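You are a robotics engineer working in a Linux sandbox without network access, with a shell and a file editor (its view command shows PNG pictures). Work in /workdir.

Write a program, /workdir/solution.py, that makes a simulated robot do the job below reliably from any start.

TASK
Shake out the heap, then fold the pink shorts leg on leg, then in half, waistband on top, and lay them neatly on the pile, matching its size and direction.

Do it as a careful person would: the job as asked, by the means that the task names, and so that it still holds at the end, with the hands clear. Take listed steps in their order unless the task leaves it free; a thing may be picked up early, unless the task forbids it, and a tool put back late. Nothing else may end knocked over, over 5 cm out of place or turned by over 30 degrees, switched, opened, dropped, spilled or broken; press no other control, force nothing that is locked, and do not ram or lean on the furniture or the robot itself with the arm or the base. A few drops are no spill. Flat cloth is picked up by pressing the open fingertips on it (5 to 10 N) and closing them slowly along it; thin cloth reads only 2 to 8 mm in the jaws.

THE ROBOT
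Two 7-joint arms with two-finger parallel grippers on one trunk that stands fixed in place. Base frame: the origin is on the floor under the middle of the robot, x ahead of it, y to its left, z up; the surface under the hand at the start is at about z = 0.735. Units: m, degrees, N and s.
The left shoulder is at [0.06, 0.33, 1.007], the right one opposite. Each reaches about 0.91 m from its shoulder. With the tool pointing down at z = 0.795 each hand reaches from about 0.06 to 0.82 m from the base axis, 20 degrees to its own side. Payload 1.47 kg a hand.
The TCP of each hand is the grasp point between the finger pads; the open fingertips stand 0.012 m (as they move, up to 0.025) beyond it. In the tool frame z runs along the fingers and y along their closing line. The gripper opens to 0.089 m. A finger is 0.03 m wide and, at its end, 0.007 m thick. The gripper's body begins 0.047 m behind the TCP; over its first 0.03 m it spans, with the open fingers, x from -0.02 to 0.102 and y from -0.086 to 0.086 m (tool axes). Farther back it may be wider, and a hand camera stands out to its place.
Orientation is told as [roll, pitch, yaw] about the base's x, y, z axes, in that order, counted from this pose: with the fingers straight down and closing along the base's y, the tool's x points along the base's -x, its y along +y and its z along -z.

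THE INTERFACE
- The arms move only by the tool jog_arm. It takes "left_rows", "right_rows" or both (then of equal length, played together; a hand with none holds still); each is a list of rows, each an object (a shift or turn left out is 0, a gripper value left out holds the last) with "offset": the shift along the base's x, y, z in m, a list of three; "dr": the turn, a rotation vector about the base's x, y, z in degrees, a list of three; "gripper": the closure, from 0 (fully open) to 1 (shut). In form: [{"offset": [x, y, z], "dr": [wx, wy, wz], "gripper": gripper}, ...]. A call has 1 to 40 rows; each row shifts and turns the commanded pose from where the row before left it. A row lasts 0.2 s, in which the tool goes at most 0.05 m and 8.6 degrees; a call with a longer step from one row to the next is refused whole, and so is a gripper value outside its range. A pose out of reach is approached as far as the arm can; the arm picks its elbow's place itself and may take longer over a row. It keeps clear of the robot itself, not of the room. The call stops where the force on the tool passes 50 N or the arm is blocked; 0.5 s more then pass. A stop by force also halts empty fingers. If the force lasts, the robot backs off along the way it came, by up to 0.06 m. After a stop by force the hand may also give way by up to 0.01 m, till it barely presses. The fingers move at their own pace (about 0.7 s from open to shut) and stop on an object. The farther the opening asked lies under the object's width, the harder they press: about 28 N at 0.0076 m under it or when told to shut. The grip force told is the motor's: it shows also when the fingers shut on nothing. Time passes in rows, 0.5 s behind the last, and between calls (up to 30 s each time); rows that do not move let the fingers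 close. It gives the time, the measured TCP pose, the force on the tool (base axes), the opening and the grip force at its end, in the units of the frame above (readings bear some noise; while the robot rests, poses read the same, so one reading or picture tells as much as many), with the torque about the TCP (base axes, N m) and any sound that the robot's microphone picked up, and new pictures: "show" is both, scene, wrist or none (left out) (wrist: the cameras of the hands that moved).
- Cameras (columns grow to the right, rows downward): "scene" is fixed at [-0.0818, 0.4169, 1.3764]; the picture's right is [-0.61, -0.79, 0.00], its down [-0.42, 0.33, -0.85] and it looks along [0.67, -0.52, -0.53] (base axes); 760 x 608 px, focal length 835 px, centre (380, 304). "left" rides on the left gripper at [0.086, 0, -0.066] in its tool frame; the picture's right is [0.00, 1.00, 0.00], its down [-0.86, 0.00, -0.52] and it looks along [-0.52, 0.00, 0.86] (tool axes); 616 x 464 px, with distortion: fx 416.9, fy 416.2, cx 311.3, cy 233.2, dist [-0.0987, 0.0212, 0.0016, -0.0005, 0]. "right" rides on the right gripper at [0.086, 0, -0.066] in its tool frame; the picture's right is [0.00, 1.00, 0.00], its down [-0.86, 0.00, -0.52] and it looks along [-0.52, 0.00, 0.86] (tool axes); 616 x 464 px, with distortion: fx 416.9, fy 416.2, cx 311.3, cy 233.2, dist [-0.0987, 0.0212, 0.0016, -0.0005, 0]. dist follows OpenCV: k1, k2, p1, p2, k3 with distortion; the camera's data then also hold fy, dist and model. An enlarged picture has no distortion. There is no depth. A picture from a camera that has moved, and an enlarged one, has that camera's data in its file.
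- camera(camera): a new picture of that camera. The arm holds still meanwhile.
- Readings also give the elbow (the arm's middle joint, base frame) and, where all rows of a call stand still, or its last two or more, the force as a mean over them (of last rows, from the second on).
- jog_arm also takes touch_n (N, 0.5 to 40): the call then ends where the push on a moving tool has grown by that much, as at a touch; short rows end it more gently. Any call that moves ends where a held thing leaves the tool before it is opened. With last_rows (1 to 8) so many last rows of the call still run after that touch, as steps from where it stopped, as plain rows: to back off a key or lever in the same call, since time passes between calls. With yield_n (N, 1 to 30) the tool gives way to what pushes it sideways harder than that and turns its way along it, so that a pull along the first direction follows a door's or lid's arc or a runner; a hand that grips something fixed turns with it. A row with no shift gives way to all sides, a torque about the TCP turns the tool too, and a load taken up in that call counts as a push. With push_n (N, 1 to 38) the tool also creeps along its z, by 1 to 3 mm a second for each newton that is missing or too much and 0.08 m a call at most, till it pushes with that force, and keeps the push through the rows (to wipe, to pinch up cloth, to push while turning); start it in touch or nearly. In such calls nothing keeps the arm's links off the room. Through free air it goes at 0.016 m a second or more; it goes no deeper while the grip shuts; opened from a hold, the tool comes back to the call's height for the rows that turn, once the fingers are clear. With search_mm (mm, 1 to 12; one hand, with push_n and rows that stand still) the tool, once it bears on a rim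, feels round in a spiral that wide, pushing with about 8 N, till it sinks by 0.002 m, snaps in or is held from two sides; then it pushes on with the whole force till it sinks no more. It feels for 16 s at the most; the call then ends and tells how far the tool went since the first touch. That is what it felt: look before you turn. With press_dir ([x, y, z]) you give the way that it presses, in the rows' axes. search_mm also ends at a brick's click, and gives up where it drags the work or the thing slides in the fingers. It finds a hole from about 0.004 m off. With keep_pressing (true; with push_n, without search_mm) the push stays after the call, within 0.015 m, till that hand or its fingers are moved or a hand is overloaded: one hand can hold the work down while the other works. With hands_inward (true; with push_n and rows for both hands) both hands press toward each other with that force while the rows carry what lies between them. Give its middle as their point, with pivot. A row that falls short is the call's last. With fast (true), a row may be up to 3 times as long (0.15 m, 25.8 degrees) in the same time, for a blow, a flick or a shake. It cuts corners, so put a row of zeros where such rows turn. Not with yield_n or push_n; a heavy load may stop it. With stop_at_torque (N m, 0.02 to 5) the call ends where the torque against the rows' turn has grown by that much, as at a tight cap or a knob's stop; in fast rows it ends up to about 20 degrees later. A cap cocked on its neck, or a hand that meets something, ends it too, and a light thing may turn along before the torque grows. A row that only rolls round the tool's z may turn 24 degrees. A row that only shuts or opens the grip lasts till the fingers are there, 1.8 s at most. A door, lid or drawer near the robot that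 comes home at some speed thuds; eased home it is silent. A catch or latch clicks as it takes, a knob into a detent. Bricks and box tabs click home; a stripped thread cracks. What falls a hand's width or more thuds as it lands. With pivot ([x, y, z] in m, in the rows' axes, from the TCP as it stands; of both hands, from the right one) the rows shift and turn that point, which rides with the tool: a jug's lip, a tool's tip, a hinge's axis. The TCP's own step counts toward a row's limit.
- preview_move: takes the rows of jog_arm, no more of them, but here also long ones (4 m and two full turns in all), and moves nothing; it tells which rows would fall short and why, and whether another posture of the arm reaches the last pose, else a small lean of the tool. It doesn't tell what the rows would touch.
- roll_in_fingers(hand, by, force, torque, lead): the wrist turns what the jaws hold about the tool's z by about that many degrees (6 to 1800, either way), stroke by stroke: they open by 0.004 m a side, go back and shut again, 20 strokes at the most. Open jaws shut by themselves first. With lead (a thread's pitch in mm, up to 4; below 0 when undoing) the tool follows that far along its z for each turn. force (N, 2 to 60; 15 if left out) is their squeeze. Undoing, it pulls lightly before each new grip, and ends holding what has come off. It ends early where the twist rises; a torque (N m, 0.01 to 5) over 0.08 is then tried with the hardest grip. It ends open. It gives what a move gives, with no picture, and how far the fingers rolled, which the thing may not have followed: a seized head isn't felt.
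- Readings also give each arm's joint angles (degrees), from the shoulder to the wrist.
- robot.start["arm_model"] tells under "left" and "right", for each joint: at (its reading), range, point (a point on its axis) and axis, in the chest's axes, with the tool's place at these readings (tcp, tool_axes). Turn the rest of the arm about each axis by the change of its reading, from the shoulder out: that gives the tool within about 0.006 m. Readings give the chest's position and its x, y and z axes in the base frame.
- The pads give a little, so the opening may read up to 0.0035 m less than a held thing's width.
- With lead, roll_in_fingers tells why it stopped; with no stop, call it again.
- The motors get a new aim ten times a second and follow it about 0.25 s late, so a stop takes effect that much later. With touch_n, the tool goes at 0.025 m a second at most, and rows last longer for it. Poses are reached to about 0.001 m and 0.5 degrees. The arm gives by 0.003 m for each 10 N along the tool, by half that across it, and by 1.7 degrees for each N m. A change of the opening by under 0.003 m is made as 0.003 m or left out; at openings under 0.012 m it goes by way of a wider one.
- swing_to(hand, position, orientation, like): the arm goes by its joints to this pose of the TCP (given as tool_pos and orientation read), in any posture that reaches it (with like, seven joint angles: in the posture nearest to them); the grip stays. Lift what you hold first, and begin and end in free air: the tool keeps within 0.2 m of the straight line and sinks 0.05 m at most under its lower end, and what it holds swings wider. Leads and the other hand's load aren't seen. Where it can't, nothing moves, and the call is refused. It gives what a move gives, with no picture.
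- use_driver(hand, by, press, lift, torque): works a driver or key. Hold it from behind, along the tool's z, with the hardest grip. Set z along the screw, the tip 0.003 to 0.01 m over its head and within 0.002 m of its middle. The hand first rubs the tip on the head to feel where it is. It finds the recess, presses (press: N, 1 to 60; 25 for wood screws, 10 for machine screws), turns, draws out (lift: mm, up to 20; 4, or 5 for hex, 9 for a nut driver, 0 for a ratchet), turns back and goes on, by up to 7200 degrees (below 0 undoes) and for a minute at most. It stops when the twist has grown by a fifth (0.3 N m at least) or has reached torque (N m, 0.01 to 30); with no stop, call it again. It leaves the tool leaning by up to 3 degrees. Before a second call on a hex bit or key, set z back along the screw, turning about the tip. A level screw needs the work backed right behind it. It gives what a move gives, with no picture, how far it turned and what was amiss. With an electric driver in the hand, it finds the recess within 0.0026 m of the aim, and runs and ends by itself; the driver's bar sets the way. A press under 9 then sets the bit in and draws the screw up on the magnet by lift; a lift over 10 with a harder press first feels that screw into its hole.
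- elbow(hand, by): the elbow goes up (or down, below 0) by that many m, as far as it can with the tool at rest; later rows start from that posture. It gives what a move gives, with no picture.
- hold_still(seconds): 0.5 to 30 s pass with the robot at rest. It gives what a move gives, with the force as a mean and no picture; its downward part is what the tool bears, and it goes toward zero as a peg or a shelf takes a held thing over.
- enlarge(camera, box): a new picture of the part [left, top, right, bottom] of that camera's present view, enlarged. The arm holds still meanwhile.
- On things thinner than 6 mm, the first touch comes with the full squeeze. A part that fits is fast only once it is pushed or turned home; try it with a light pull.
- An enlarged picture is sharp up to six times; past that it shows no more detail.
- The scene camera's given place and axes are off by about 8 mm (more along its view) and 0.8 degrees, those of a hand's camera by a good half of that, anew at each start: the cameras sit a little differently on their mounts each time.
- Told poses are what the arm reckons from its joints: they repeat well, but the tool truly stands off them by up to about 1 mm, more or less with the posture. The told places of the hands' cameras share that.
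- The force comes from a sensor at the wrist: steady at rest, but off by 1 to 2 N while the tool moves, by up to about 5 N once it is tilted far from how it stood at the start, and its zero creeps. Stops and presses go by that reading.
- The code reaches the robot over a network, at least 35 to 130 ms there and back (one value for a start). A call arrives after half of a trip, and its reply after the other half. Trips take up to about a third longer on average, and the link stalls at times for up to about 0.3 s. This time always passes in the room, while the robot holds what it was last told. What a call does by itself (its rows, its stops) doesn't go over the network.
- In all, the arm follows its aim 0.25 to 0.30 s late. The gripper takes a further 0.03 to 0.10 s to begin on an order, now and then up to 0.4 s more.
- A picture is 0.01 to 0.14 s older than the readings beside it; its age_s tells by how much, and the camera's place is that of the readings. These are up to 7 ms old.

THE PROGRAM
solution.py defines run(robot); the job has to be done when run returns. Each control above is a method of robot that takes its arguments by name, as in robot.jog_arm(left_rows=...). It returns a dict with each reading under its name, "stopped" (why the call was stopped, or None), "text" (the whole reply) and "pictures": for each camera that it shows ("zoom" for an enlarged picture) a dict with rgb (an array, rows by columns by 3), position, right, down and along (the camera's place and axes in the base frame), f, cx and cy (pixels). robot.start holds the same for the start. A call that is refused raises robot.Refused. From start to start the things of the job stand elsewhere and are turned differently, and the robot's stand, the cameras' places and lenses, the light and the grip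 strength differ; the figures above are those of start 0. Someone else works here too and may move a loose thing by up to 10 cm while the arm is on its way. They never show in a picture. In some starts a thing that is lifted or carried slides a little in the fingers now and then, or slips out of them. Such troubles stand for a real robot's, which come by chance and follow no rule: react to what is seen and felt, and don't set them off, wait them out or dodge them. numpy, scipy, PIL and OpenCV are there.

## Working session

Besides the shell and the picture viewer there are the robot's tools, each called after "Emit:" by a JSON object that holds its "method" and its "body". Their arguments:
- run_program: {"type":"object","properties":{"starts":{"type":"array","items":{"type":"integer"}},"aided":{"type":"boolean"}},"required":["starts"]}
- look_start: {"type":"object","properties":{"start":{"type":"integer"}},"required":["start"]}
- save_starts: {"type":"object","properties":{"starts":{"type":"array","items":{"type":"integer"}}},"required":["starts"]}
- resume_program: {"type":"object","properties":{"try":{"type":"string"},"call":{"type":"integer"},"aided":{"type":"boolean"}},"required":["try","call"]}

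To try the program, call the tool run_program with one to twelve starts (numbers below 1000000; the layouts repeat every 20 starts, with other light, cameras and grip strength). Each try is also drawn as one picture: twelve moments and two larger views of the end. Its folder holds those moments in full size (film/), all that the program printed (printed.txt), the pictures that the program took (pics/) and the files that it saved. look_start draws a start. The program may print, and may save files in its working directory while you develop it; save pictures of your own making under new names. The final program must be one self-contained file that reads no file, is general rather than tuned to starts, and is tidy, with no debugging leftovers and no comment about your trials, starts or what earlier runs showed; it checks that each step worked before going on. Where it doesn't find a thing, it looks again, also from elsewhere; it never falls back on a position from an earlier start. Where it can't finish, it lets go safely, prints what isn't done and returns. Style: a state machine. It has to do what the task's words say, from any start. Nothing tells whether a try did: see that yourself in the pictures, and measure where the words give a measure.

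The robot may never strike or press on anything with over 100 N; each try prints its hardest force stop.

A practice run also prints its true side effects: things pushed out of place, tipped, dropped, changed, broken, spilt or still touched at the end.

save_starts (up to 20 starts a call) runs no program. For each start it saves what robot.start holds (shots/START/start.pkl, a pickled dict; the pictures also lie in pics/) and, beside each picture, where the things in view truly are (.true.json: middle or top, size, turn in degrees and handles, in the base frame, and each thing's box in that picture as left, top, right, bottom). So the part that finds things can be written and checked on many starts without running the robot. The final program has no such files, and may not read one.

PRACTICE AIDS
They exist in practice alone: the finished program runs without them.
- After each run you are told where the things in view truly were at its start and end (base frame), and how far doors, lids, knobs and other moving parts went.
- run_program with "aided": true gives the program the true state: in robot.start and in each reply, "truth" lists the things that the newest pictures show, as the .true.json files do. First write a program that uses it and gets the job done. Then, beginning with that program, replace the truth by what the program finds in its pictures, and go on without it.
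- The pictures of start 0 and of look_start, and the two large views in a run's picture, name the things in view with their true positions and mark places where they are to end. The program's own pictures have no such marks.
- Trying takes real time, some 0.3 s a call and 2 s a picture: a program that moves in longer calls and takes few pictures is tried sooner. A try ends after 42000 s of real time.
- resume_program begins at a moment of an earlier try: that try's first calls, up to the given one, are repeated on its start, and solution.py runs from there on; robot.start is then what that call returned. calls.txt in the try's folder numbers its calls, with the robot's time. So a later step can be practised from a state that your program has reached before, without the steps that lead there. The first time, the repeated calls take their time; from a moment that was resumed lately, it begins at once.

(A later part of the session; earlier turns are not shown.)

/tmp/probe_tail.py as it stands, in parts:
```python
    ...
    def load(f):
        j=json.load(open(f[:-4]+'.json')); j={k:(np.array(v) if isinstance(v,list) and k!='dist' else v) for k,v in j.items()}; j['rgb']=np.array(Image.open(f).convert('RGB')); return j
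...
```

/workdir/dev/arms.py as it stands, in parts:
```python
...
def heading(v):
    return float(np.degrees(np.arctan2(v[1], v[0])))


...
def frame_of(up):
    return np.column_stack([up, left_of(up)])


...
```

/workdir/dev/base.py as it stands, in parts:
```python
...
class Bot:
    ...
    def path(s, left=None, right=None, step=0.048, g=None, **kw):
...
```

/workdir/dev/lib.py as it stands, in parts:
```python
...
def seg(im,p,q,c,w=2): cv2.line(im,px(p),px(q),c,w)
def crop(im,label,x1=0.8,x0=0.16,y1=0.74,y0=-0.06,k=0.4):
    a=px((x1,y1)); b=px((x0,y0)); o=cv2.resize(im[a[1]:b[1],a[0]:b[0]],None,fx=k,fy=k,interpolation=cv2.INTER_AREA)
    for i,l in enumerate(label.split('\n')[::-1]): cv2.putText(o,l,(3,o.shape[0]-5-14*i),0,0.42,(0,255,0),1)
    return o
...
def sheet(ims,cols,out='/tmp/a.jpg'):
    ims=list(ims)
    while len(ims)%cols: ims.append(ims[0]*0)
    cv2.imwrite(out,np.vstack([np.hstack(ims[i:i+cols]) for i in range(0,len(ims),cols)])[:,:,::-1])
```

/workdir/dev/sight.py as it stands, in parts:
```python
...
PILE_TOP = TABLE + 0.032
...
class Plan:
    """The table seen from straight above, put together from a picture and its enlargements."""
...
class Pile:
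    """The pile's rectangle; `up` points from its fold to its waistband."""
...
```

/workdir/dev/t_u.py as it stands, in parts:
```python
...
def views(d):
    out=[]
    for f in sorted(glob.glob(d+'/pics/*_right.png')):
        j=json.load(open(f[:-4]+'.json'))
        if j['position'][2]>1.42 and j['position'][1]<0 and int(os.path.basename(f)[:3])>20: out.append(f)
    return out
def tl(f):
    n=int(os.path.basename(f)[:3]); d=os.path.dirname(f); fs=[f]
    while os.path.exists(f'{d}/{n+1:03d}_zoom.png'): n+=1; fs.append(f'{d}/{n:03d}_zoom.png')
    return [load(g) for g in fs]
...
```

Emit:
{"method": "run_program", "body": {"starts": [360,361,362,363,364,365,366,367,368,369,370,371], "aided": false}}

```text
start 360: the program ran to its end; ended at 284 s after 192 calls; force stops 0; side effects: none; picture: runs/027_start360/film.png
truly, at the start (base frame, m): pink pyjama shorts middle [0.497, 0.094, 0.768], its own corners (two of the hem, then the upper outer ends) [[0.487, 0.048, 0.736], [0.616, 0.057, 0.736], [0.615, 0.162, 0.74], [0.467, 0.187, 0.737]], the middle of its top edge [0.573, 0.114, 0.736], 18% lying open; folded shorts middle [0.432, -0.254, 0.759], turned -88.0 degrees; folded shorts middle [0.424, -0.255, 0.743], turned -91.0 degrees
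truly, at the end (base frame, m): pink pyjama shorts middle [0.422, -0.229, 0.78], its own corners (two of the hem, then the upper outer ends) [[0.509, -0.388, 0.767], [0.542, -0.367, 0.774], [0.55, -0.255, 0.779], [0.547, -0.268, 0.784]], the middle of its top edge [0.558, -0.106, 0.794], 30% lying open
unwind
find_pile
look
shake_heap
take_tip
take_tail
Setback in take_tail: stopped in row 7 (right hand): the held thing left the tool; the commanded pose is now the measured one
look
shake_heap
take_tip
take_tail
look
take_waist
look
spread_legs
hand_over
fold_legs
check_strip
fold_in_half
check_result
stand_clear
The shorts are on the pile.

start 361: the program ran to its end; ended at 546 s after 390 calls; force stops 0; side effects: none; picture: runs/027_start361/film.png
truly, at the start (base frame, m): pink pyjama shorts middle [0.509, 0.087, 0.769], its own corners (two of the hem, then the upper outer ends) [[0.465, 0.066, 0.736], [0.577, 0.055, 0.736], [0.587, 0.049, 0.761], [0.47, 0.049, 0.757]], the middle of its top edge [0.592, 0.088, 0.779], 18% lying open; folded shorts middle [0.455, -0.206, 0.759], turned -77.0 degrees; folded shorts middle [0.45, -0.201, 0.743], turned -80.0 degrees
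truly, at the end (base frame, m): pink pyjama shorts middle [0.437, -0.179, 0.778], its own corners (two of the hem, then the upper outer ends) [[0.53, -0.329, 0.768], [0.572, -0.309, 0.786], [0.569, -0.198, 0.782], [0.576, -0.195, 0.798]], the middle of its top edge [0.54, -0.029, 0.793], 29% lying open
unwind
find_pile
look
shake_heap
take_tip
take_tail
look
take_waist
look
spread_legs
hand_over
fold_legs
check_strip
Beginning again: leg doesn't lie on leg; their width isn't the pile's
shake_heap
take_tip
take_tail
look
take_waist
look
take_waist
look
spread_legs
hand_over
fold_legs
check_strip
Beginning again: leg doesn't lie on leg; their width isn't the pile's
shake_heap
take_tip
take_tail
look
take_waist
look
spread_legs
hand_over
fold_legs
check_strip
fold_in_half
check_result
stand_clear
The shorts are on the pile.

start 362: the program ran to its end; ended at 195 s after 145 calls; force stops 0; side effects: none; picture: runs/027_start362/film.png
truly, at the start (base frame, m): pink pyjama shorts middle [0.509, 0.087, 0.769], its own corners (two of the hem, then the upper outer ends) [[0.465, 0.066, 0.736], [0.577, 0.055, 0.736], [0.587, 0.05, 0.761], [0.47, 0.049, 0.757]], the middle of its top edge [0.592, 0.088, 0.779], 18% lying open; folded shorts middle [0.492, -0.277, 0.759], turned -104.0 degrees; folded shorts middle [0.492, -0.266, 0.743], turned -107.0 degrees
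truly, at the end (base frame, m): pink pyjama shorts middle [0.49, -0.254, 0.777], its own corners (two of the hem, then the upper outer ends) [[0.512, -0.425, 0.768], [0.54, -0.427, 0.775], [0.62, -0.326, 0.78], [0.601, -0.342, 0.791]], the middle of its top edge [0.653, -0.173, 0.794], 31% lying open
unwind
find_pile
look
shake_heap
take_tip
take_tail
look
take_waist
look
spread_legs
hand_over
fold_legs
check_strip
fold_in_half
check_result
stand_clear
The shorts are on the pile.

start 363: the program ran to its end; ended at 344 s after 249 calls; force stops 0; side effects: none; picture: runs/027_start363/film.png
truly, at the start (base frame, m): pink pyjama shorts middle [0.509, 0.087, 0.769], its own corners (two of the hem, then the upper outer ends) [[0.465, 0.066, 0.736], [0.577, 0.055, 0.736], [0.587, 0.05, 0.761], [0.47, 0.049, 0.757]], the middle of its top edge [0.592, 0.088, 0.779], 18% lying open; folded shorts middle [0.485, -0.289, 0.759], turned -95.0 degrees; folded shorts middle [0.477, -0.283, 0.743], turned -97.0 degrees
truly, at the end (base frame, m): pink pyjama shorts middle [0.486, -0.259, 0.778], its own corners (two of the hem, then the upper outer ends) [[0.532, -0.435, 0.77], [0.568, -0.434, 0.767], [0.623, -0.316, 0.78], [0.617, -0.306, 0.795]], the middle of its top edge [0.635, -0.141, 0.787], 30% lying open
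unwind
find_pile
look
shake_heap
take_tip
take_tail
look
take_waist
look
spread_legs
hand_over
fold_legs
check_strip
Beginning again: they aren't smooth
shake_heap
take_tip
take_tail
look
take_waist
look
spread_legs
hand_over
fold_legs
check_strip
fold_in_half
check_result
stand_clear
The shorts are on the pile.

start 364: the program ran to its end; ended at 183 s after 139 calls; force stops 0; side effects: none; picture: runs/027_start364/film.png
truly, at the start (base frame, m): pink pyjama shorts middle [0.509, 0.087, 0.769], its own corners (two of the hem, then the upper outer ends) [[0.465, 0.066, 0.736], [0.577, 0.055, 0.736], [0.587, 0.049, 0.761], [0.47, 0.049, 0.757]], the middle of its top edge [0.592, 0.088, 0.779], 18% lying open; folded shorts middle [0.426, -0.263, 0.759], turned -95.0 degrees; folded shorts middle [0.419, -0.258, 0.743], turned -98.0 degrees
truly, at the end (base frame, m): pink pyjama shorts middle [0.413, -0.241, 0.778], its own corners (two of the hem, then the upper outer ends) [[0.457, -0.411, 0.769], [0.489, -0.403, 0.778], [0.557, -0.288, 0.777], [0.55, -0.307, 0.787]], the middle of its top edge [0.565, -0.134, 0.79], 31% lying open
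unwind
find_pile
look
shake_heap
take_tip
take_tail
look
take_waist
look
spread_legs
hand_over
fold_legs
check_strip
fold_in_half
check_result
stand_clear
The shorts are on the pile.

start 365: the program ran to its end; ended at 954 s after 723 calls; force stops 0; side effects: none; picture: runs/027_start365/film.png
truly, at the start (base frame, m): pink pyjama shorts middle [0.509, 0.087, 0.769], its own corners (two of the hem, then the upper outer ends) [[0.465, 0.066, 0.736], [0.577, 0.055, 0.736], [0.587, 0.05, 0.761], [0.47, 0.049, 0.757]], the middle of its top edge [0.592, 0.088, 0.779], 18% lying open; folded shorts middle [0.48, -0.252, 0.759], turned -79.0 degrees; folded shorts middle [0.475, -0.247, 0.743], turned -81.0 degrees
truly, at the end (base frame, m): pink pyjama shorts middle [0.461, -0.227, 0.778], its own corners (two of the hem, then the upper outer ends) [[0.543, -0.392, 0.777], [0.573, -0.345, 0.776], [0.619, -0.239, 0.775], [0.615, -0.248, 0.793]], the middle of its top edge [0.587, -0.079, 0.791], 31% lying open
unwind
find_pile
look
shake_heap
take_tip
take_tail
look
take_waist
Setback in take_waist: the cloth slipped out of the fingers
look
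shake_heap
take_tip
take_tail
Setback in take_tail: stopped in row 7 (right hand): the held thing left the tool; the commanded pose is now the measured one
look
shake_heap
take_tip
take_tail
look
take_waist
look
spread_legs
hand_over
fold_legs
Setback in fold_legs: the hem's corner doesn't lie between the legs
look
take_waist
look
spread_legs
hand_over
fold_legs
Setback in fold_legs: the hem's corner doesn't lie between the legs
look
take_waist
look
take_tip
take_tail
look
take_hems
Setback in take_hems: the fingers caught too little cloth
look
take_hems
look
take_waist
look
spread_legs
hand_over
fold_legs
check_strip
Beginning again: they aren't smooth
shake_heap
Setback in shake_heap: stopped in row 10 (left hand): the held thing left the tool; the commanded pose is now the measured one
look
shake_heap
take_tip
take_tail
take_tip
take_tail
look
take_hems
Setback in take_hems: stopped in row 7 (left hand): the held thing left the tool; the commanded pose is now the measured one
look
shake_heap
take_tip
take_tail
look
take_waist
look
spread_legs
hand_over
fold_legs
check_strip
fold_in_half
check_result
stand_clear
The shorts are on the pile.

start 366: the program ran to its end; ended at 272 s after 197 calls; force stops 0; side effects: none; picture: runs/027_start366/film.png
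truly, at the start (base frame, m): pink pyjama shorts middle [0.509, 0.087, 0.769], its own corners (two of the hem, then the upper outer ends) [[0.465, 0.066, 0.736], [0.577, 0.055, 0.736], [0.587, 0.049, 0.761], [0.47, 0.049, 0.757]], the middle of its top edge [0.592, 0.088, 0.779], 18% lying open; folded shorts middle [0.41, -0.232, 0.759], turned -85.0 degrees; folded shorts middle [0.403, -0.231, 0.743], turned -87.0 degrees
truly, at the end (base frame, m): pink pyjama shorts middle [0.402, -0.213, 0.778], its own corners (two of the hem, then the upper outer ends) [[0.478, -0.352, 0.771], [0.479, -0.388, 0.765], [0.547, -0.266, 0.787], [0.542, -0.258, 0.797]], the middle of its top edge [0.545, -0.078, 0.783], 31% lying open
unwind
find_pile
look
shake_heap
take_tip
take_tail
look
take_hems
Setback in take_hems: the fingers caught too little cloth
look
take_hems
look
take_waist
look
spread_legs
hand_over
fold_legs
check_strip
fold_in_half
check_result
stand_clear
The shorts are on the pile.

start 367: the program ran to its end; ended at 1088 s after 691 calls; force stops 0; side effects: none; picture: runs/027_start367/film.png
truly, at the start (base frame, m): pink pyjama shorts middle [0.527, 0.113, 0.769], its own corners (two of the hem, then the upper outer ends) [[0.571, 0.134, 0.736], [0.459, 0.145, 0.736], [0.449, 0.151, 0.761], [0.566, 0.151, 0.757]], the middle of its top edge [0.443, 0.112, 0.779], 18% lying open; folded shorts middle [0.504, -0.226, 0.759], turned -89.0 degrees; folded shorts middle [0.496, -0.228, 0.743], turned -92.0 degrees
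truly, at the end (base frame, m): pink pyjama shorts middle [0.483, -0.227, 0.778], its own corners (two of the hem, then the upper outer ends) [[0.569, -0.388, 0.775], [0.531, -0.402, 0.76], [0.616, -0.291, 0.79], [0.618, -0.272, 0.777]], the middle of its top edge [0.632, -0.127, 0.782], 30% lying open
unwind
find_pile
look
shake_heap
take_tip
take_tail
Setback in take_tail: stopped in row 5 (right hand): the held thing left the tool; the commanded pose is now the measured one
look
shake_heap
take_tip
take_tail
look
take_waist
look
spread_legs
hand_over
fold_legs
check_strip
fold_in_half
check_result
Beginning again: their edges aren't over the pile's
shake_heap
take_tip
take_tail
look
take_waist
look
spread_legs
hand_over
fold_legs
check_strip
fold_in_half
check_result
Beginning again: their edges aren't over the pile's; their size isn't the pile's
shake_heap
Setback in shake_heap: the fingers caught too little cloth
Setback while letting go: stopped in row 4 (left hand): the held thing left the tool; the commanded pose is now the measured one
look
shake_heap
take_tip
take_tail
Setback in take_tail: stopped in row 4 (right hand): the held thing left the tool; the commanded pose is now the measured one
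look
shake_heap
take_tip
take_tail
look
take_waist
look
spread_legs
hand_over
fold_legs
check_strip
Beginning again: they aren't smooth
shake_heap
Setback in shake_heap: stopped in row 5 (left hand): the held thing left the tool; the commanded pose is now the measured one
look
shake_heap
Setback in shake_heap: a pose was out of reach
look
shake_heap
take_tip
take_tail
look
take_waist
look
spread_legs
hand_over
fold_legs
check_strip
fold_in_half
check_result
stand_clear
The shorts are on the pile.

start 368: the program ran to its end; ended at 238 s after 175 calls; force stops 0; side effects: none; picture: runs/027_start368/film.png
truly, at the start (base frame, m): pink pyjama shorts middle [0.509, 0.087, 0.769], its own corners (two of the hem, then the upper outer ends) [[0.465, 0.066, 0.736], [0.577, 0.055, 0.736], [0.587, 0.05, 0.761], [0.47, 0.049, 0.757]], the middle of its top edge [0.592, 0.088, 0.779], 18% lying open; folded shorts middle [0.446, -0.264, 0.759], turned -111.0 degrees; folded shorts middle [0.452, -0.25, 0.743], turned -113.0 degrees
truly, at the end (base frame, m): pink pyjama shorts middle [0.438, -0.24, 0.778], its own corners (two of the hem, then the upper outer ends) [[0.427, -0.405, 0.778], [0.457, -0.428, 0.773], [0.562, -0.338, 0.784], [0.558, -0.324, 0.795]], the middle of its top edge [0.621, -0.17, 0.786], 30% lying open
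unwind
find_pile
look
shake_heap
take_tip
take_tail
look
take_hems
look
take_waist
look
spread_legs
hand_over
fold_legs
check_strip
fold_in_half
check_result
stand_clear
The shorts are on the pile.

start 369: the program ran to its end; ended at 203 s after 142 calls; force stops 0; side effects: none; picture: runs/027_start369/film.png
truly, at the start (base frame, m): pink pyjama shorts middle [0.509, 0.087, 0.769], its own corners (two of the hem, then the upper outer ends) [[0.465, 0.066, 0.736], [0.577, 0.055, 0.736], [0.587, 0.05, 0.761], [0.47, 0.049, 0.757]], the middle of its top edge [0.592, 0.088, 0.779], 18% lying open; folded shorts middle [0.417, -0.314, 0.759], turned -81.0 degrees; folded shorts middle [0.411, -0.31, 0.743], turned -83.0 degrees
truly, at the end (base frame, m): pink pyjama shorts middle [0.398, -0.287, 0.778], its own corners (two of the hem, then the upper outer ends) [[0.434, -0.434, 0.768], [0.48, -0.438, 0.768], [0.552, -0.305, 0.782], [0.549, -0.307, 0.786]], the middle of its top edge [0.52, -0.133, 0.79], 30% lying open
unwind
find_pile
look
shake_heap
take_tip
take_tail
look
take_waist
look
spread_legs
hand_over
fold_legs
check_strip
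fold_in_half
check_result
stand_clear
The shorts are on the pile.

start 370: the program ran to its end; ended at 203 s after 142 calls; force stops 0; side effects: none; picture: runs/027_start370/film.png
truly, at the start (base frame, m): pink pyjama shorts middle [0.527, 0.113, 0.769], its own corners (two of the hem, then the upper outer ends) [[0.571, 0.134, 0.736], [0.459, 0.145, 0.736], [0.449, 0.151, 0.761], [0.566, 0.151, 0.757]], the middle of its top edge [0.443, 0.112, 0.779], 18% lying open; folded shorts middle [0.518, -0.271, 0.759], turned -81.0 degrees; folded shorts middle [0.512, -0.268, 0.743], turned -84.0 degrees
truly, at the end (base frame, m): pink pyjama shorts middle [0.504, -0.246, 0.778], its own corners (two of the hem, then the upper outer ends) [[0.614, -0.402, 0.792], [0.589, -0.411, 0.771], [0.648, -0.257, 0.792], [0.656, -0.262, 0.78]], the middle of its top edge [0.613, -0.094, 0.781], 30% lying open
unwind
find_pile
look
shake_heap
take_tip
take_tail
look
take_waist
look
spread_legs
hand_over
fold_legs
check_strip
fold_in_half
check_result
stand_clear
The shorts are on the pile.

start 371: the program ran to its end; ended at 188 s after 141 calls; force stops 0; side effects: none; picture: runs/027_start371/film.png
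truly, at the start (base frame, m): pink pyjama shorts middle [0.497, 0.094, 0.768], its own corners (two of the hem, then the upper outer ends) [[0.487, 0.048, 0.736], [0.616, 0.057, 0.736], [0.615, 0.162, 0.74], [0.467, 0.187, 0.737]], the middle of its top edge [0.573, 0.114, 0.736], 18% lying open; folded shorts middle [0.466, -0.314, 0.759], turned -87.0 degrees; folded shorts middle [0.458, -0.315, 0.743], turned -89.0 degrees
truly, at the end (base frame, m): pink pyjama shorts middle [0.452, -0.29, 0.777], its own corners (two of the hem, then the upper outer ends) [[0.506, -0.45, 0.768], [0.543, -0.46, 0.775], [0.604, -0.326, 0.78], [0.599, -0.315, 0.791]], the middle of its top edge [0.588, -0.145, 0.786], 31% lying open
unwind
find_pile
look
shake_heap
take_tip
take_tail
look
take_waist
look
spread_legs
hand_over
fold_legs
check_strip
fold_in_half
check_result
stand_clear
The shorts are on the pile.
```

```bash
cd /workdir && cmp solution.py old/final_027.py && echo same && python3 dev/t_u.py result 4 runs/027_start* && cp /tmp/a.jpg /tmp/result027.jpg && python3 /tmp/pk.py 027
```

```text
same
027:360 198 strip skew 4.3 len,w,dw [470, 304, 1] area,crease [114, 1] e [175, 6] []
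027:360 220   RESULT size [269, 310] pile [271, 302] over far,left [0, 1] near,right [-1, 6] area,crease,flap [73, 3, 8] ["the waistband doesn't show on top"]
027:361 144 strip skew 12.3 len,w,dw [476, 293, -10] area,crease [115, 0] e [193, 14] ["leg doesn't lie on leg", "their width isn't the pile's"]
027:361 289 strip skew 11.6 len,w,dw [475, 300, -4] area,crease [116, 0] e [190, 16] ["leg doesn't lie on leg", "their width isn't the pile's"]
027:361 409 strip skew 6.5 len,w,dw [468, 314, 10] area,crease [113, 1] e [193, 19] []
027:361 430   RESULT size [265, 304] pile [274, 305] over far,left [-12, 7] near,right [3, -8] area,crease,flap [70, 3, 14] []
027:362 144 strip skew -1.5 len,w,dw [472, 309, 9] area,crease [115, 0] e [187, 23] []
027:362 166   RESULT size [271, 306] pile [269, 300] over far,left [1, 2] near,right [2, 4] area,crease,flap [72, 2, 8] []
027:363 137 strip skew 0.6 len,w,dw [462, 310, 8] area,crease [113, 3] e [184, 29] ["they aren't smooth"]
027:363 259 strip skew -1.6 len,w,dw [464, 322, 21] area,crease [114, 1] e [176, 30] []
027:363 281   RESULT size [266, 305] pile [270, 301] over far,left [5, 8] near,right [-9, -5] area,crease,flap [70, 2, 13] []
027:364 138 strip skew 2.8 len,w,dw [473, 313, 7] area,crease [117, 2] e [191, 24] []
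027:364 160   RESULT size [280, 315] pile [274, 307] over far,left [-2, 1] near,right [9, 7] area,crease,flap [77, 2, 9] []
027:365 526 strip skew 3.8 len,w,dw [471, 306, 1] area,crease [113, 4] e [197, 18] ["they aren't smooth"]
027:365 754 strip skew 3.2 len,w,dw [469, 332, 28] area,crease [119, 0] e [187, 26] []
027:365 774   RESULT size [282, 311] pile [272, 304] over far,left [4, 6] near,right [5, 1] area,crease,flap [74, 2, 10] []
027:366 202 strip skew 2.4 len,w,dw [474, 332, 30] area,crease [122, 2] e [195, 24] []
027:366 224   RESULT size [285, 320] pile [272, 302] over far,left [11, 5] near,right [2, 12] area,crease,flap [72, 3, 11] []
027:367 195 strip skew 1.2 len,w,dw [456, 309, 10] area,crease [111, 0] e [174, 26] []
027:367 218   RESULT size [259, 296] pile [266, 299] over far,left [1, 10] near,right [-9, -13] area,crease,flap [68, 2, 12] ["their edges aren't over the pile's"]
027:367 339 strip skew 3.6 len,w,dw [453, 319, 20] area,crease [113, 0] e [184, 21] []
027:367 365   RESULT size [294, 359] pile [266, 299] over far,left [22, 48] near,right [5, 12] area,crease,flap [82, 3, 7] ["their edges aren't over the pile's", "their size isn't the pile's"]
027:367 568 strip skew 3.5 len,w,dw [454, 299, 0] area,crease [106, 2] e [177, 16] ["they aren't smooth"]
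027:367 723 strip skew 5.8 len,w,dw [461, 297, -3] area,crease [108, 1] e [180, 13] []
027:367 743   RESULT size [263, 306] pile [266, 299] over far,left [0, -10] near,right [-3, 16] area,crease,flap [70, 3, 10] ["their edges aren't over the pile's"]
027:368 175 strip skew 4.3 len,w,dw [477, 316, 12] area,crease [115, 0] e [187, 24] []
027:368 198   RESULT size [277, 309] pile [273, 304] over far,left [0, -2] near,right [5, 7] area,crease,flap [72, 3, 11] []
027:369 141 strip skew 0.5 len,w,dw [470, 320, 17] area,crease [111, 1] e [183, 29] []
027:369 164   RESULT size [282, 307] pile [274, 302] over far,left [2, 7] near,right [6, -3] area,crease,flap [71, 2, 9] []
027:370 140 strip skew -2.2 len,w,dw [464, 320, 14] area,crease [115, 0] e [181, 18] []
027:370 163   RESULT size [274, 318] pile [273, 306] over far,left [1, 6] near,right [-1, 6] area,crease,flap [72, 3, 10] []
027:371 140 strip skew 1.0 len,w,dw [474, 325, 19] area,crease [116, 1] e [187, 28] []
027:371 162   RESULT size [279, 314] pile [274, 306] over far,left [4, 5] near,right [1, 3] area,crease,flap [75, 3, 9] []
50 027:368 130 crotch-edge 325 crotch y 252 up 1.7 [0.318, -0.073] shift [-0.0, 1.0] turn 0.1
66 027:361 366 crotch-edge 338 crotch y 313 up 2.8 [0.302, -0.009] shift [1.0, 2.0] turn 0.4
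70 027:361 100 crotch-edge 339 crotch y 317 up 2.4 [0.298, -0.004] shift [-2.0, 1.0] turn -0.3
74 027:366 157 crotch-edge 372 crotch y 315 up 1.8 [0.327, -0.0] shift [0.0, -0.0] turn -0.0
79 027:364 097 crotch-edge 402 crotch y 300 up 0.4 [0.279, -0.022] shift [-0.0, 0.0] turn -0.1
85 027:361 248 crotch-edge 341 crotch y 317 up -0.3 [0.277, 0.007] shift [1.0, -1.0] turn -0.0
86 027:365 718 crotch-edge 359 crotch y 290 up -0.2 [0.309, -0.031] shift [-0.0, -1.0] turn -0.1
89 027:365 246 crotch-edge 362 crotch y 293 up 0.2 [0.317, -0.027] shift [0.0, 0.0] turn 0.0
96 027:367 532 crotch-edge 349 crotch y 268 up 2.8 [0.28, -0.055] shift [-12.0, -15.0] turn -5.9
102 027:367 299 crotch-edge 341 crotch y 260 up 2.3 [0.274, -0.057] shift [-1.0, 1.0] turn -0.1
104 027:360 160 crotch-edge 402 crotch y 307 up -1.0 [0.262, -0.003] shift [0.0, -1.0] turn -0.0
105 027:365 484 crotch-edge 372 crotch y 303 up -1.3 [0.31, -0.013] shift [0.0, 0.0] turn 0.0
107 027:367 684 crotch-edge 356 crotch y 266 up 3.3 [0.272, -0.057] shift [-0.0, 0.0] turn -0.0
115 027:369 101 crotch-edge 397 crotch y 269 up -1.1 [0.305, -0.044] shift [0.0, 0.0] turn 0.0
117 027:365 302 crotch-edge 362 crotch y 293 up -2.2 [0.248, -0.021] shift [0.0, 0.0] turn 0.0
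122 027:367 157 crotch-edge 355 crotch y 274 up -0.5 [0.261, -0.032] shift [1.0, -1.0] turn 0.1
129 027:363 096 crotch-edge 399 crotch y 279 up -1.9 [0.274, -0.03] shift [-0.0, 0.0] turn 0.0
131 027:363 218 crotch-edge 396 crotch y 275 up -3.0 [0.271, -0.03] shift [0.0, -0.0] turn 0.1
145 027:371 095 crotch-edge 429 crotch y 279 up -1.8 [0.264, -0.032] shift [-1.0, 0.0] turn 0.1
146 027:362 100 crotch-edge 377 crotch y 280 up -3.3 [0.269, -0.023] shift [0.0, 0.0] turn -0.0
149 027:370 099 crotch-edge 375 crotch y 278 up -3.4 [0.257, -0.029] shift [1.0, -0.0] turn 0.1
21 others with shift>4:
crotch y [252. 266. 280. 315. 317.] c-e [325. 339. 362. 402. 429.]
```

```bash
cd /workdir && cat dev/t_u.py
```

```text
"""Unaided runs: every strip and result picture, measured. usage: out-kind(result|strip|last) cols runs..."""
import sys; sys.path.insert(0,'/workdir/dev')
from lib import *
def views(d):
    out=[]
    for f in sorted(glob.glob(d+'/pics/*_right.png')):
        j=json.load(open(f[:-4]+'.json'))
        if j['position'][2]>1.42 and j['position'][1]<0 and int(os.path.basename(f)[:3])>20: out.append(f)
    return out
def tl(f):
    n=int(os.path.basename(f)[:3]); d=os.path.dirname(f); fs=[f]
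    while os.path.exists(f'{d}/{n+1:03d}_zoom.png'): n+=1; fs.append(f'{d}/{n:03d}_zoom.png')
    return [load(g) for g in fs]
def told(d):
    st=int(d.split('start')[-1].split('_')[0])%20
    for s in [st]+list(range(100+st,220,20)):
        for cam in ('scene','right','left'):
            f=f'shots/{s}/pics/000_{cam}.true.json'
            if os.path.exists(f):
                p=[t for t in json.load(open(f))['things'] if 'folded' in t['name'] and t['centre'][2]>0.75]
                if p: return p[0]
if __name__=='__main__':
  kind,cols=sys.argv[1],int(sys.argv[2]); ims=[]; r=lambda v:np.round(np.array(v)*1000).astype(int).tolist()
  for d in sys.argv[3:]:
    pile=None; vs=views(d); T=told(d)
    for f in vs:
        ps=tl(f)
        try: P=Plan(ps,CLOTH+0.003)
        except Setback: continue
        if P.points[:,1].mean()>0:
            try: pile=Pile(ps[0]); t=Strip(P,vec(1,0))
            except Setback as e: print(name(f),e); continue
            if kind!='last': print(name(f),'strip skew %.1f'%t.skew,'len,w,dw',r([t.length,t.width,t.width-pile.size[1]]),'area,crease',r([P.area,P.creases()]),'e',r([t.edges(0.02)[1],t.edges(0.36)[0]]),t.faults(pile))
            if kind=='strip': ims.append(crop(np.clip(P.rgb*min(3,150/np.median(P.rgb[P.mask>0])),0,255).astype(np.uint8),name(f)+' dw %d'%(1000*(t.width-pile.size[1]))+'\n'+' '.join(x[:14] for x in t.faults(pile)),0.78,0.16,0.4,-0.1,0.62))
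        elif pile and (kind!='last' or f==vs[-1]):
            P=Plan(ps,PILE_TOP+0.014); s=pile.local(P.outline); lo,hi=s.min(0),s.max(0)
            print(name(f),'  RESULT size',r(hi-lo),'pile',r(pile.size),'over far,left',r(hi-pile.size/2),'near,right',r(-lo-pile.size/2),'area,crease,flap',r([P.area,P.creases(),P.longest_flap()]),pile.faults(P,0.015))
            if kind!='strip':
                im=np.clip(P.rgb*min(3,150/np.median(P.rgb[P.mask>0])),0,255).astype(np.uint8); F=frame_of(pile.up); Q=[pile.middle+F@(pile.size/2*k) for k in ((1,1),(1,-1),(-1,-1),(-1,1))]
                for i in range(4): seg(im,Q[i],Q[(i+1)%4],(255,255,0),1)
                c=np.round(pile.middle,2); big=np.pad(im,((0,0),(0,0),(0,0))); ims.append(cv2.resize(crop(big,name(f)+'\n'+' '.join(x[:12] for x in pile.faults(P,0.015)),c[0]+0.21,c[0]-0.21,c[1]+0.22,c[1]-0.22,1.0),(440,420)))
  if ims: sheet(ims,cols)
```

```bash
cd /workdir && python3 dev/t_u.py last 4 runs/027_start* >/dev/null && cp /tmp/a.jpg /tmp/last027.jpg && ls runs/027_start367 runs/027_start367/film
```

```text
runs/027_start367:
calls.txt
film
film.png
pics
printed.txt
solution.py

runs/027_start367/film:
00_0s.png
01_41s.png
02_75s.png
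03_115s.png
04_166s.png
05_229s.png
06_367s.png
07_511s.png
08_717s.png
09_838s.png
10_980s.png
11_1088s.png
```

View /tmp/result027.jpg

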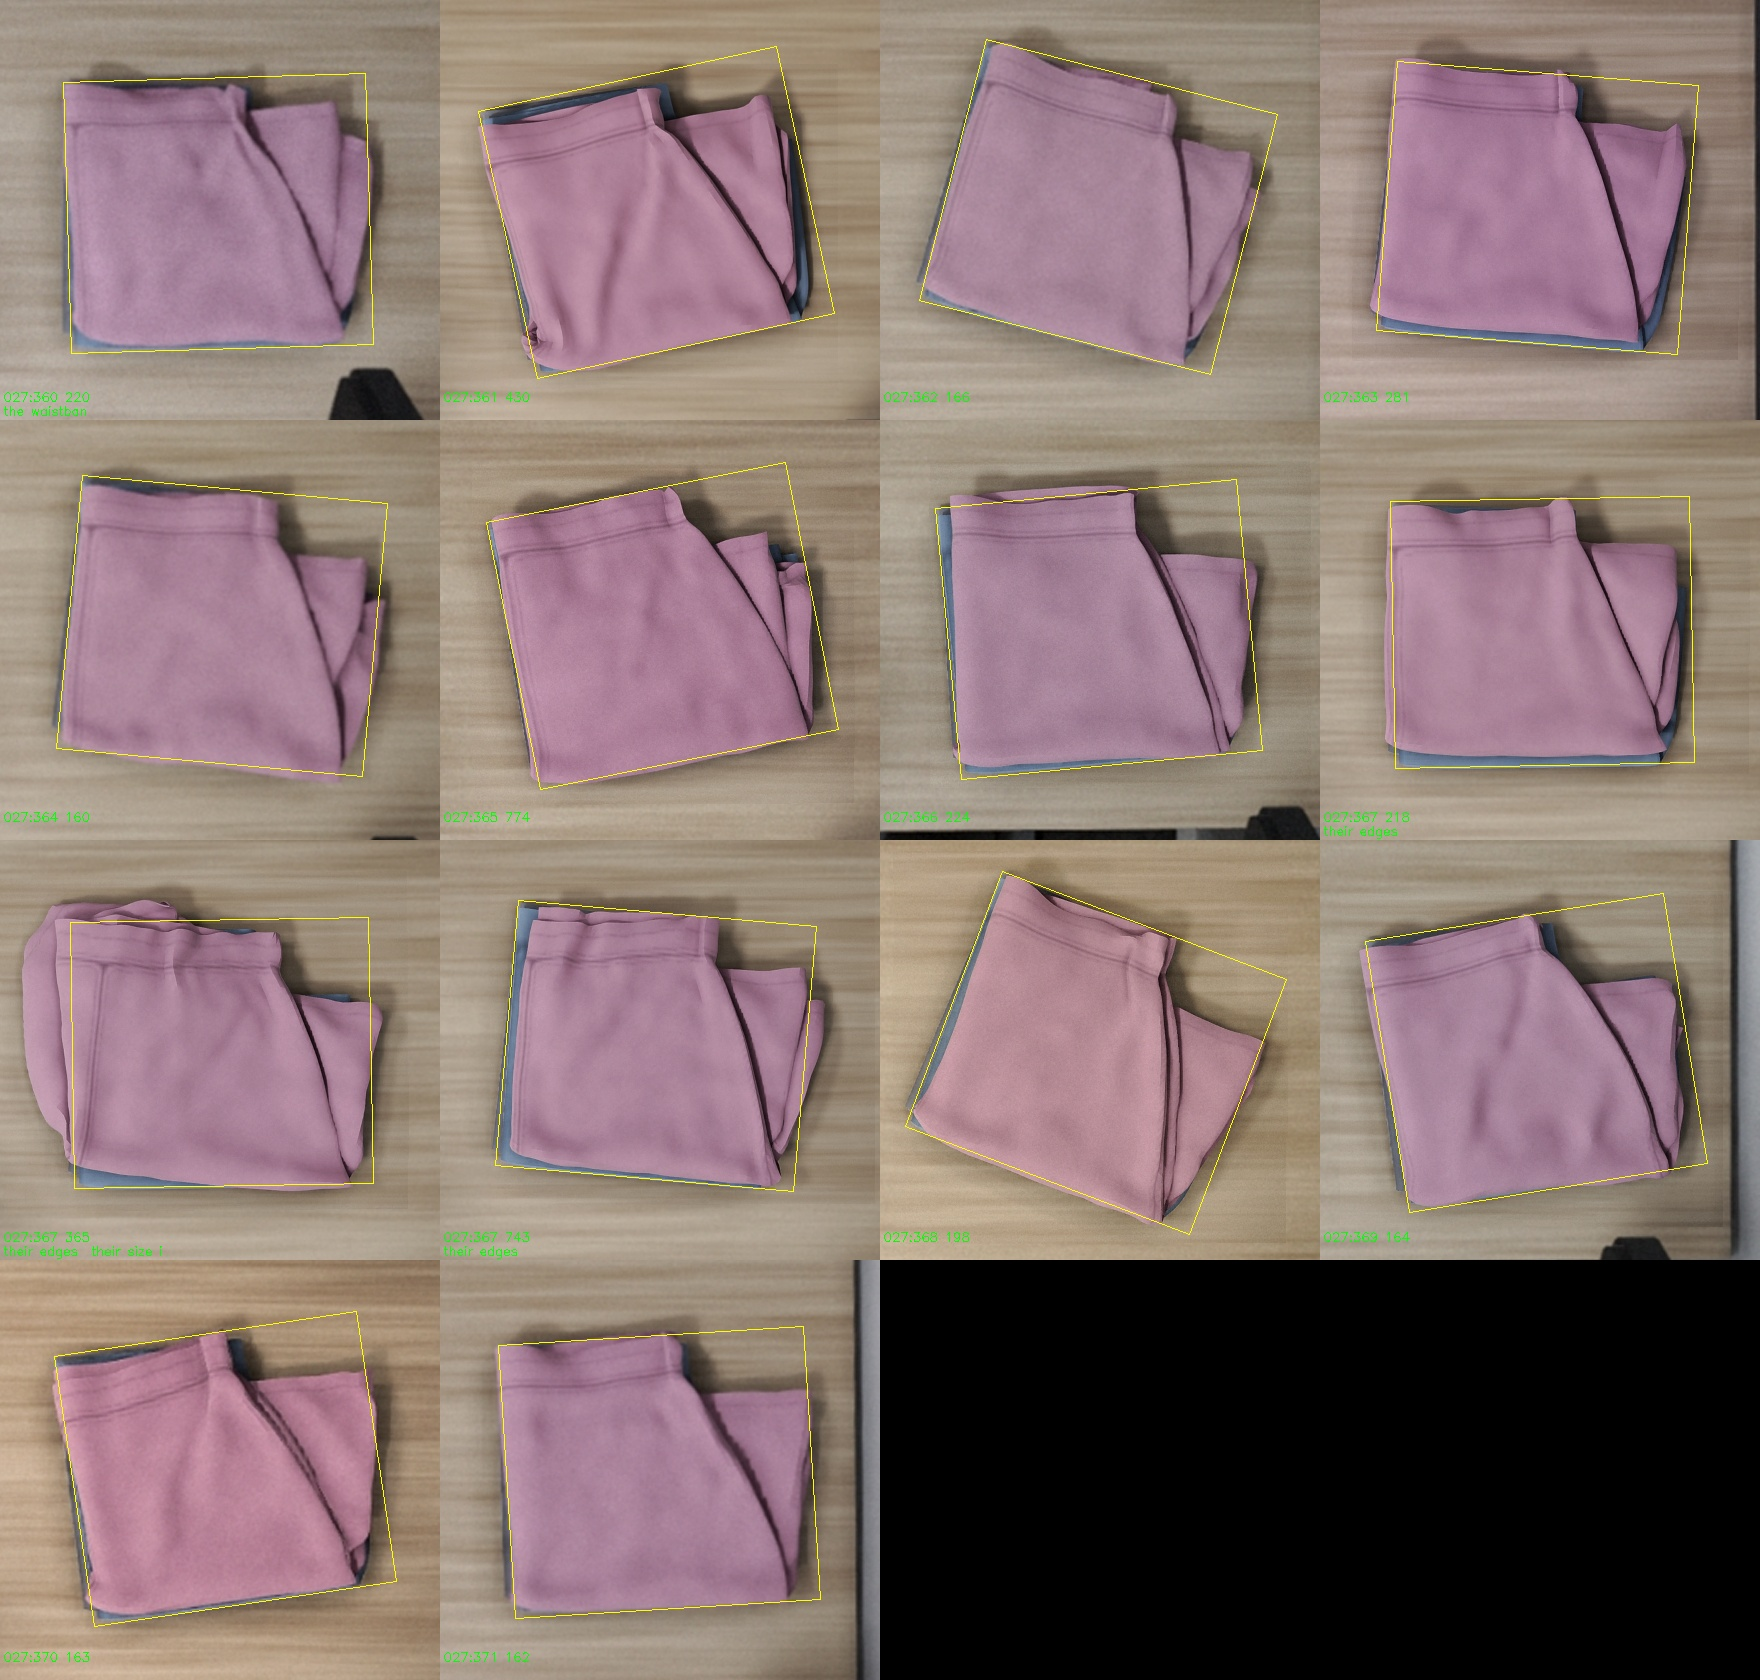

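```bash
cd /workdir && cat > /tmp/close.py <<'E'
import sys; sys.path.insert(0,'/workdir/dev')
from t_u import *
ims=[]
for st in (361,367):
    d=f'runs/027_start{st}'; vs=views(d)
    pile=Pile(load(vs[-2])); P=Plan(tl(vs[-1]),PILE_TOP+0.014)
    im=np.clip(P.rgb*min(3,150/np.median(P.rgb[P.mask>0])),0,255).astype(np.uint8); F=frame_of(pile.up)
    for m,c in ((0,(255,255,0)),(0.015,(255,0,0))):
        Q=[pile.middle+F@((pile.size/2+m)*k) for k in ((1,1),(1,-1),(-1,-1),(-1,1))]
        for i in range(4): seg(im,Q[i],Q[(i+1)%4],c,1)
    c=np.round(pile.middle,2)
    ims.append(cv2.resize(crop(im,str(st),c[0]+0.21,c[0]-0.21,c[1]+0.22,c[1]-0.22,1.0),(770,735),interpolation=cv2.INTER_CUBIC))
sheet(ims,2)
for d in sorted(glob.glob('runs/027_start*')):
    f0=sorted(glob.glob(d+'/pics/*_right.png'))[1]; p0=Pile(load(f0)); out=[]
    for f in views(d):
        try: p=Pile(load(f)); out.append((os.path.basename(f)[:3],np.round(1000*(p.middle-p0.middle)).astype(int).tolist(),round(float(heading(p.up)-heading(p0.up)),1)))
        except Setback: pass
    print(d[-3:],out)
E
python3 /tmp/close.py; grep -c -E "left the tool|slipped out" runs/027_start*/printed.txt; grep -n -i -E "stop|refus" runs/027_start367/calls.txt | head -20; head -5 runs/027_start367/calls.txt | cut -c1-200
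```

```text
360 [('198', [0, -1], -0.0)]
361 [('144', [-2, 1], -0.3), ('289', [-1, -1], -0.3), ('409', [0, 1], 0.1)]
362 [('144', [0, 0], -0.0)]
363 [('137', [0, 0], 0.0), ('259', [0, 0], 0.1)]
364 [('138', [0, 0], -0.1)]
365 [('526', [0, 0], 0.0), ('754', [0, 0], -0.0)]
366 [('202', [0, 0], -0.0)]
367 [('195', [1, -1], 0.1), ('339', [0, 0], -0.0), ('568', [-12, -15], -6.0), ('723', [-12, -14], -6.0)]
368 [('175', [0, 1], 0.1)]
369 [('141', [0, 0], 0.0)]
370 [('140', [1, 0], 0.1)]
371 [('140', [-1, 0], 0.1)]
runs/027_start360/printed.txt:1
runs/027_start361/printed.txt:0
runs/027_start362/printed.txt:0
runs/027_start363/printed.txt:0
runs/027_start364/printed.txt:0
runs/027_start365/printed.txt:4
runs/027_start366/printed.txt:0
runs/027_start367/printed.txt:4
runs/027_start368/printed.txt:0
runs/027_start369/printed.txt:0
runs/027_start370/printed.txt:0
runs/027_start371/printed.txt:0
1 0.1 s preview_move
2 3.4 s jog_arm
3 3.5 s preview_move
4 5.2 s jog_arm
5 5.5 s preview_move
```

View /workdir/runs/027_start367/film.png

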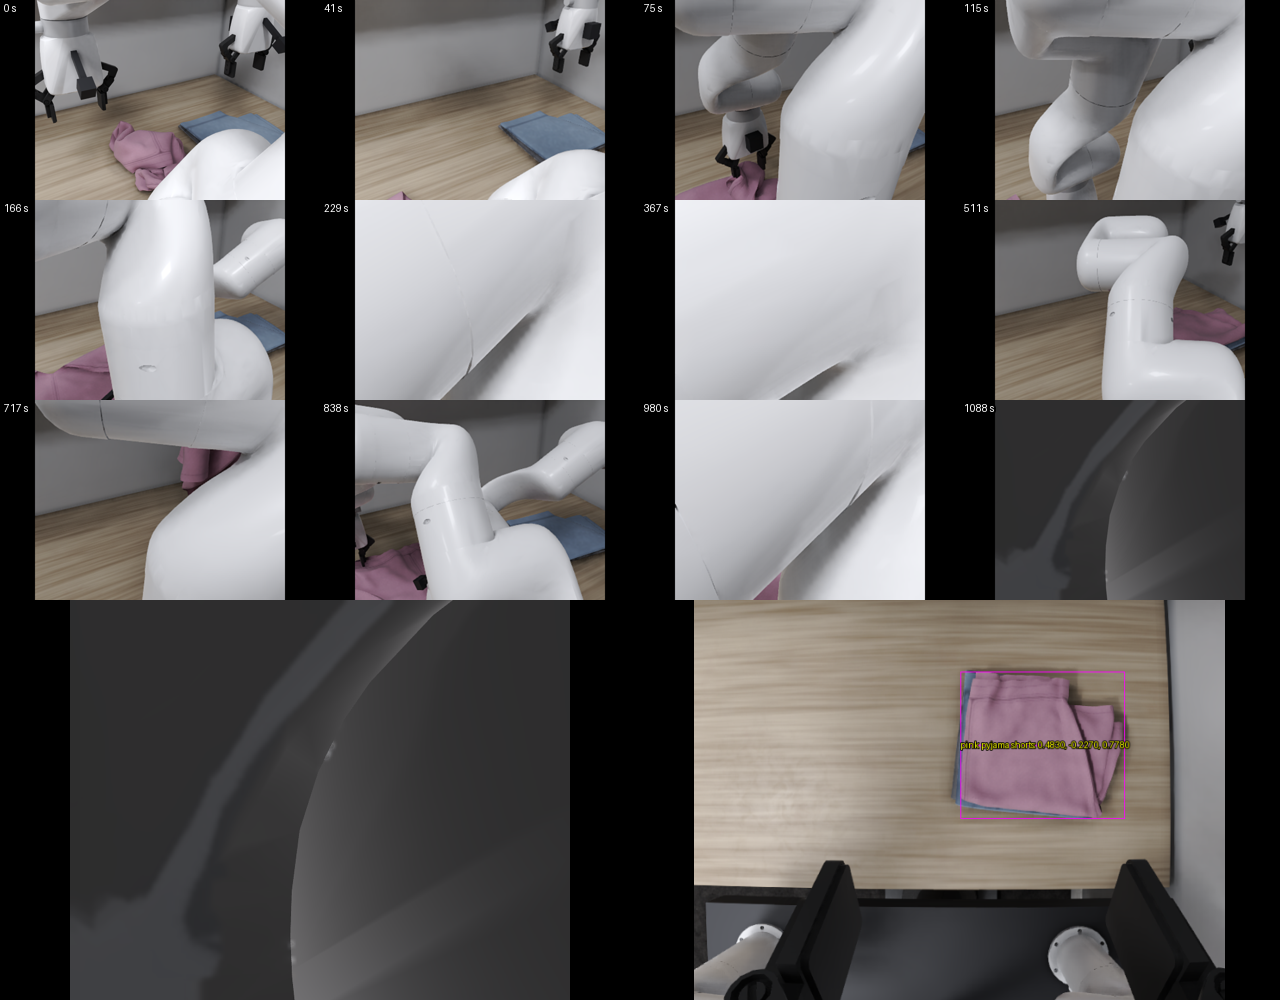

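View /tmp/a.jpg

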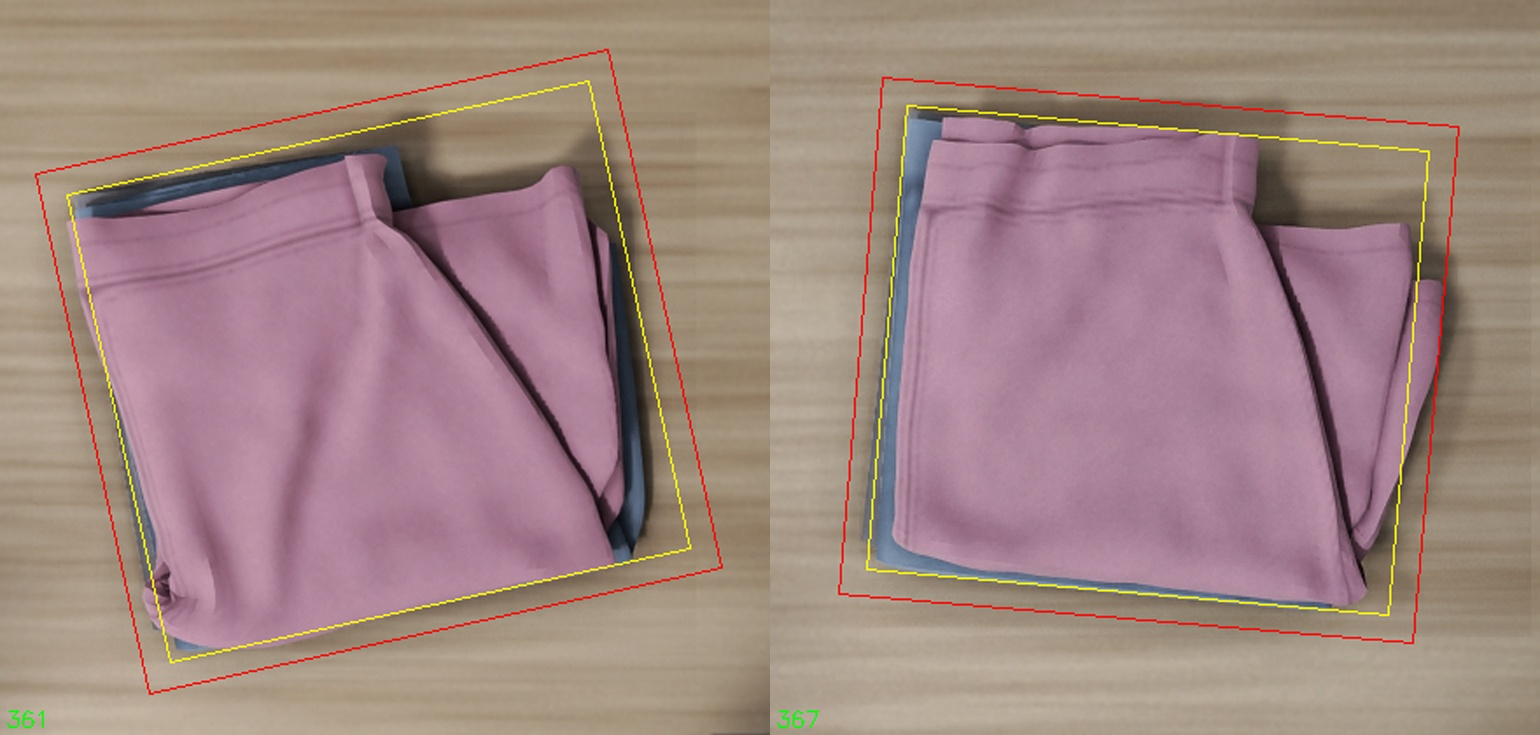

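```bash
cd /workdir && cmp solution.py runs/027_start367/solution.py && echo "solution.py is the version tried"; grep -n -E "open\(|truth|pickle|imwrite|np\.load|start[ _]?[0-9]|TODO|debug" solution.py; grep -n "^import\|^from" solution.py; awk 'length>120' solution.py | wc -l; grep -n "STRICT_LIMIT\|REDO_LIMIT" solution.py
```

```text
solution.py is the version tried
19:import cv2
20:import numpy as np
21:from scipy.sparse.csgraph import connected_components
22:from scipy.spatial.transform import Rotation
0
568:REDO_LIMIT = 900
569:STRICT_LIMIT = 550
600:        return self.arms.readings["t"] < REDO_LIMIT
979:        self.faults = self.pile.faults(self.plan, 0.015 if self.arms.readings["t"] < STRICT_LIMIT else 0.02)
```

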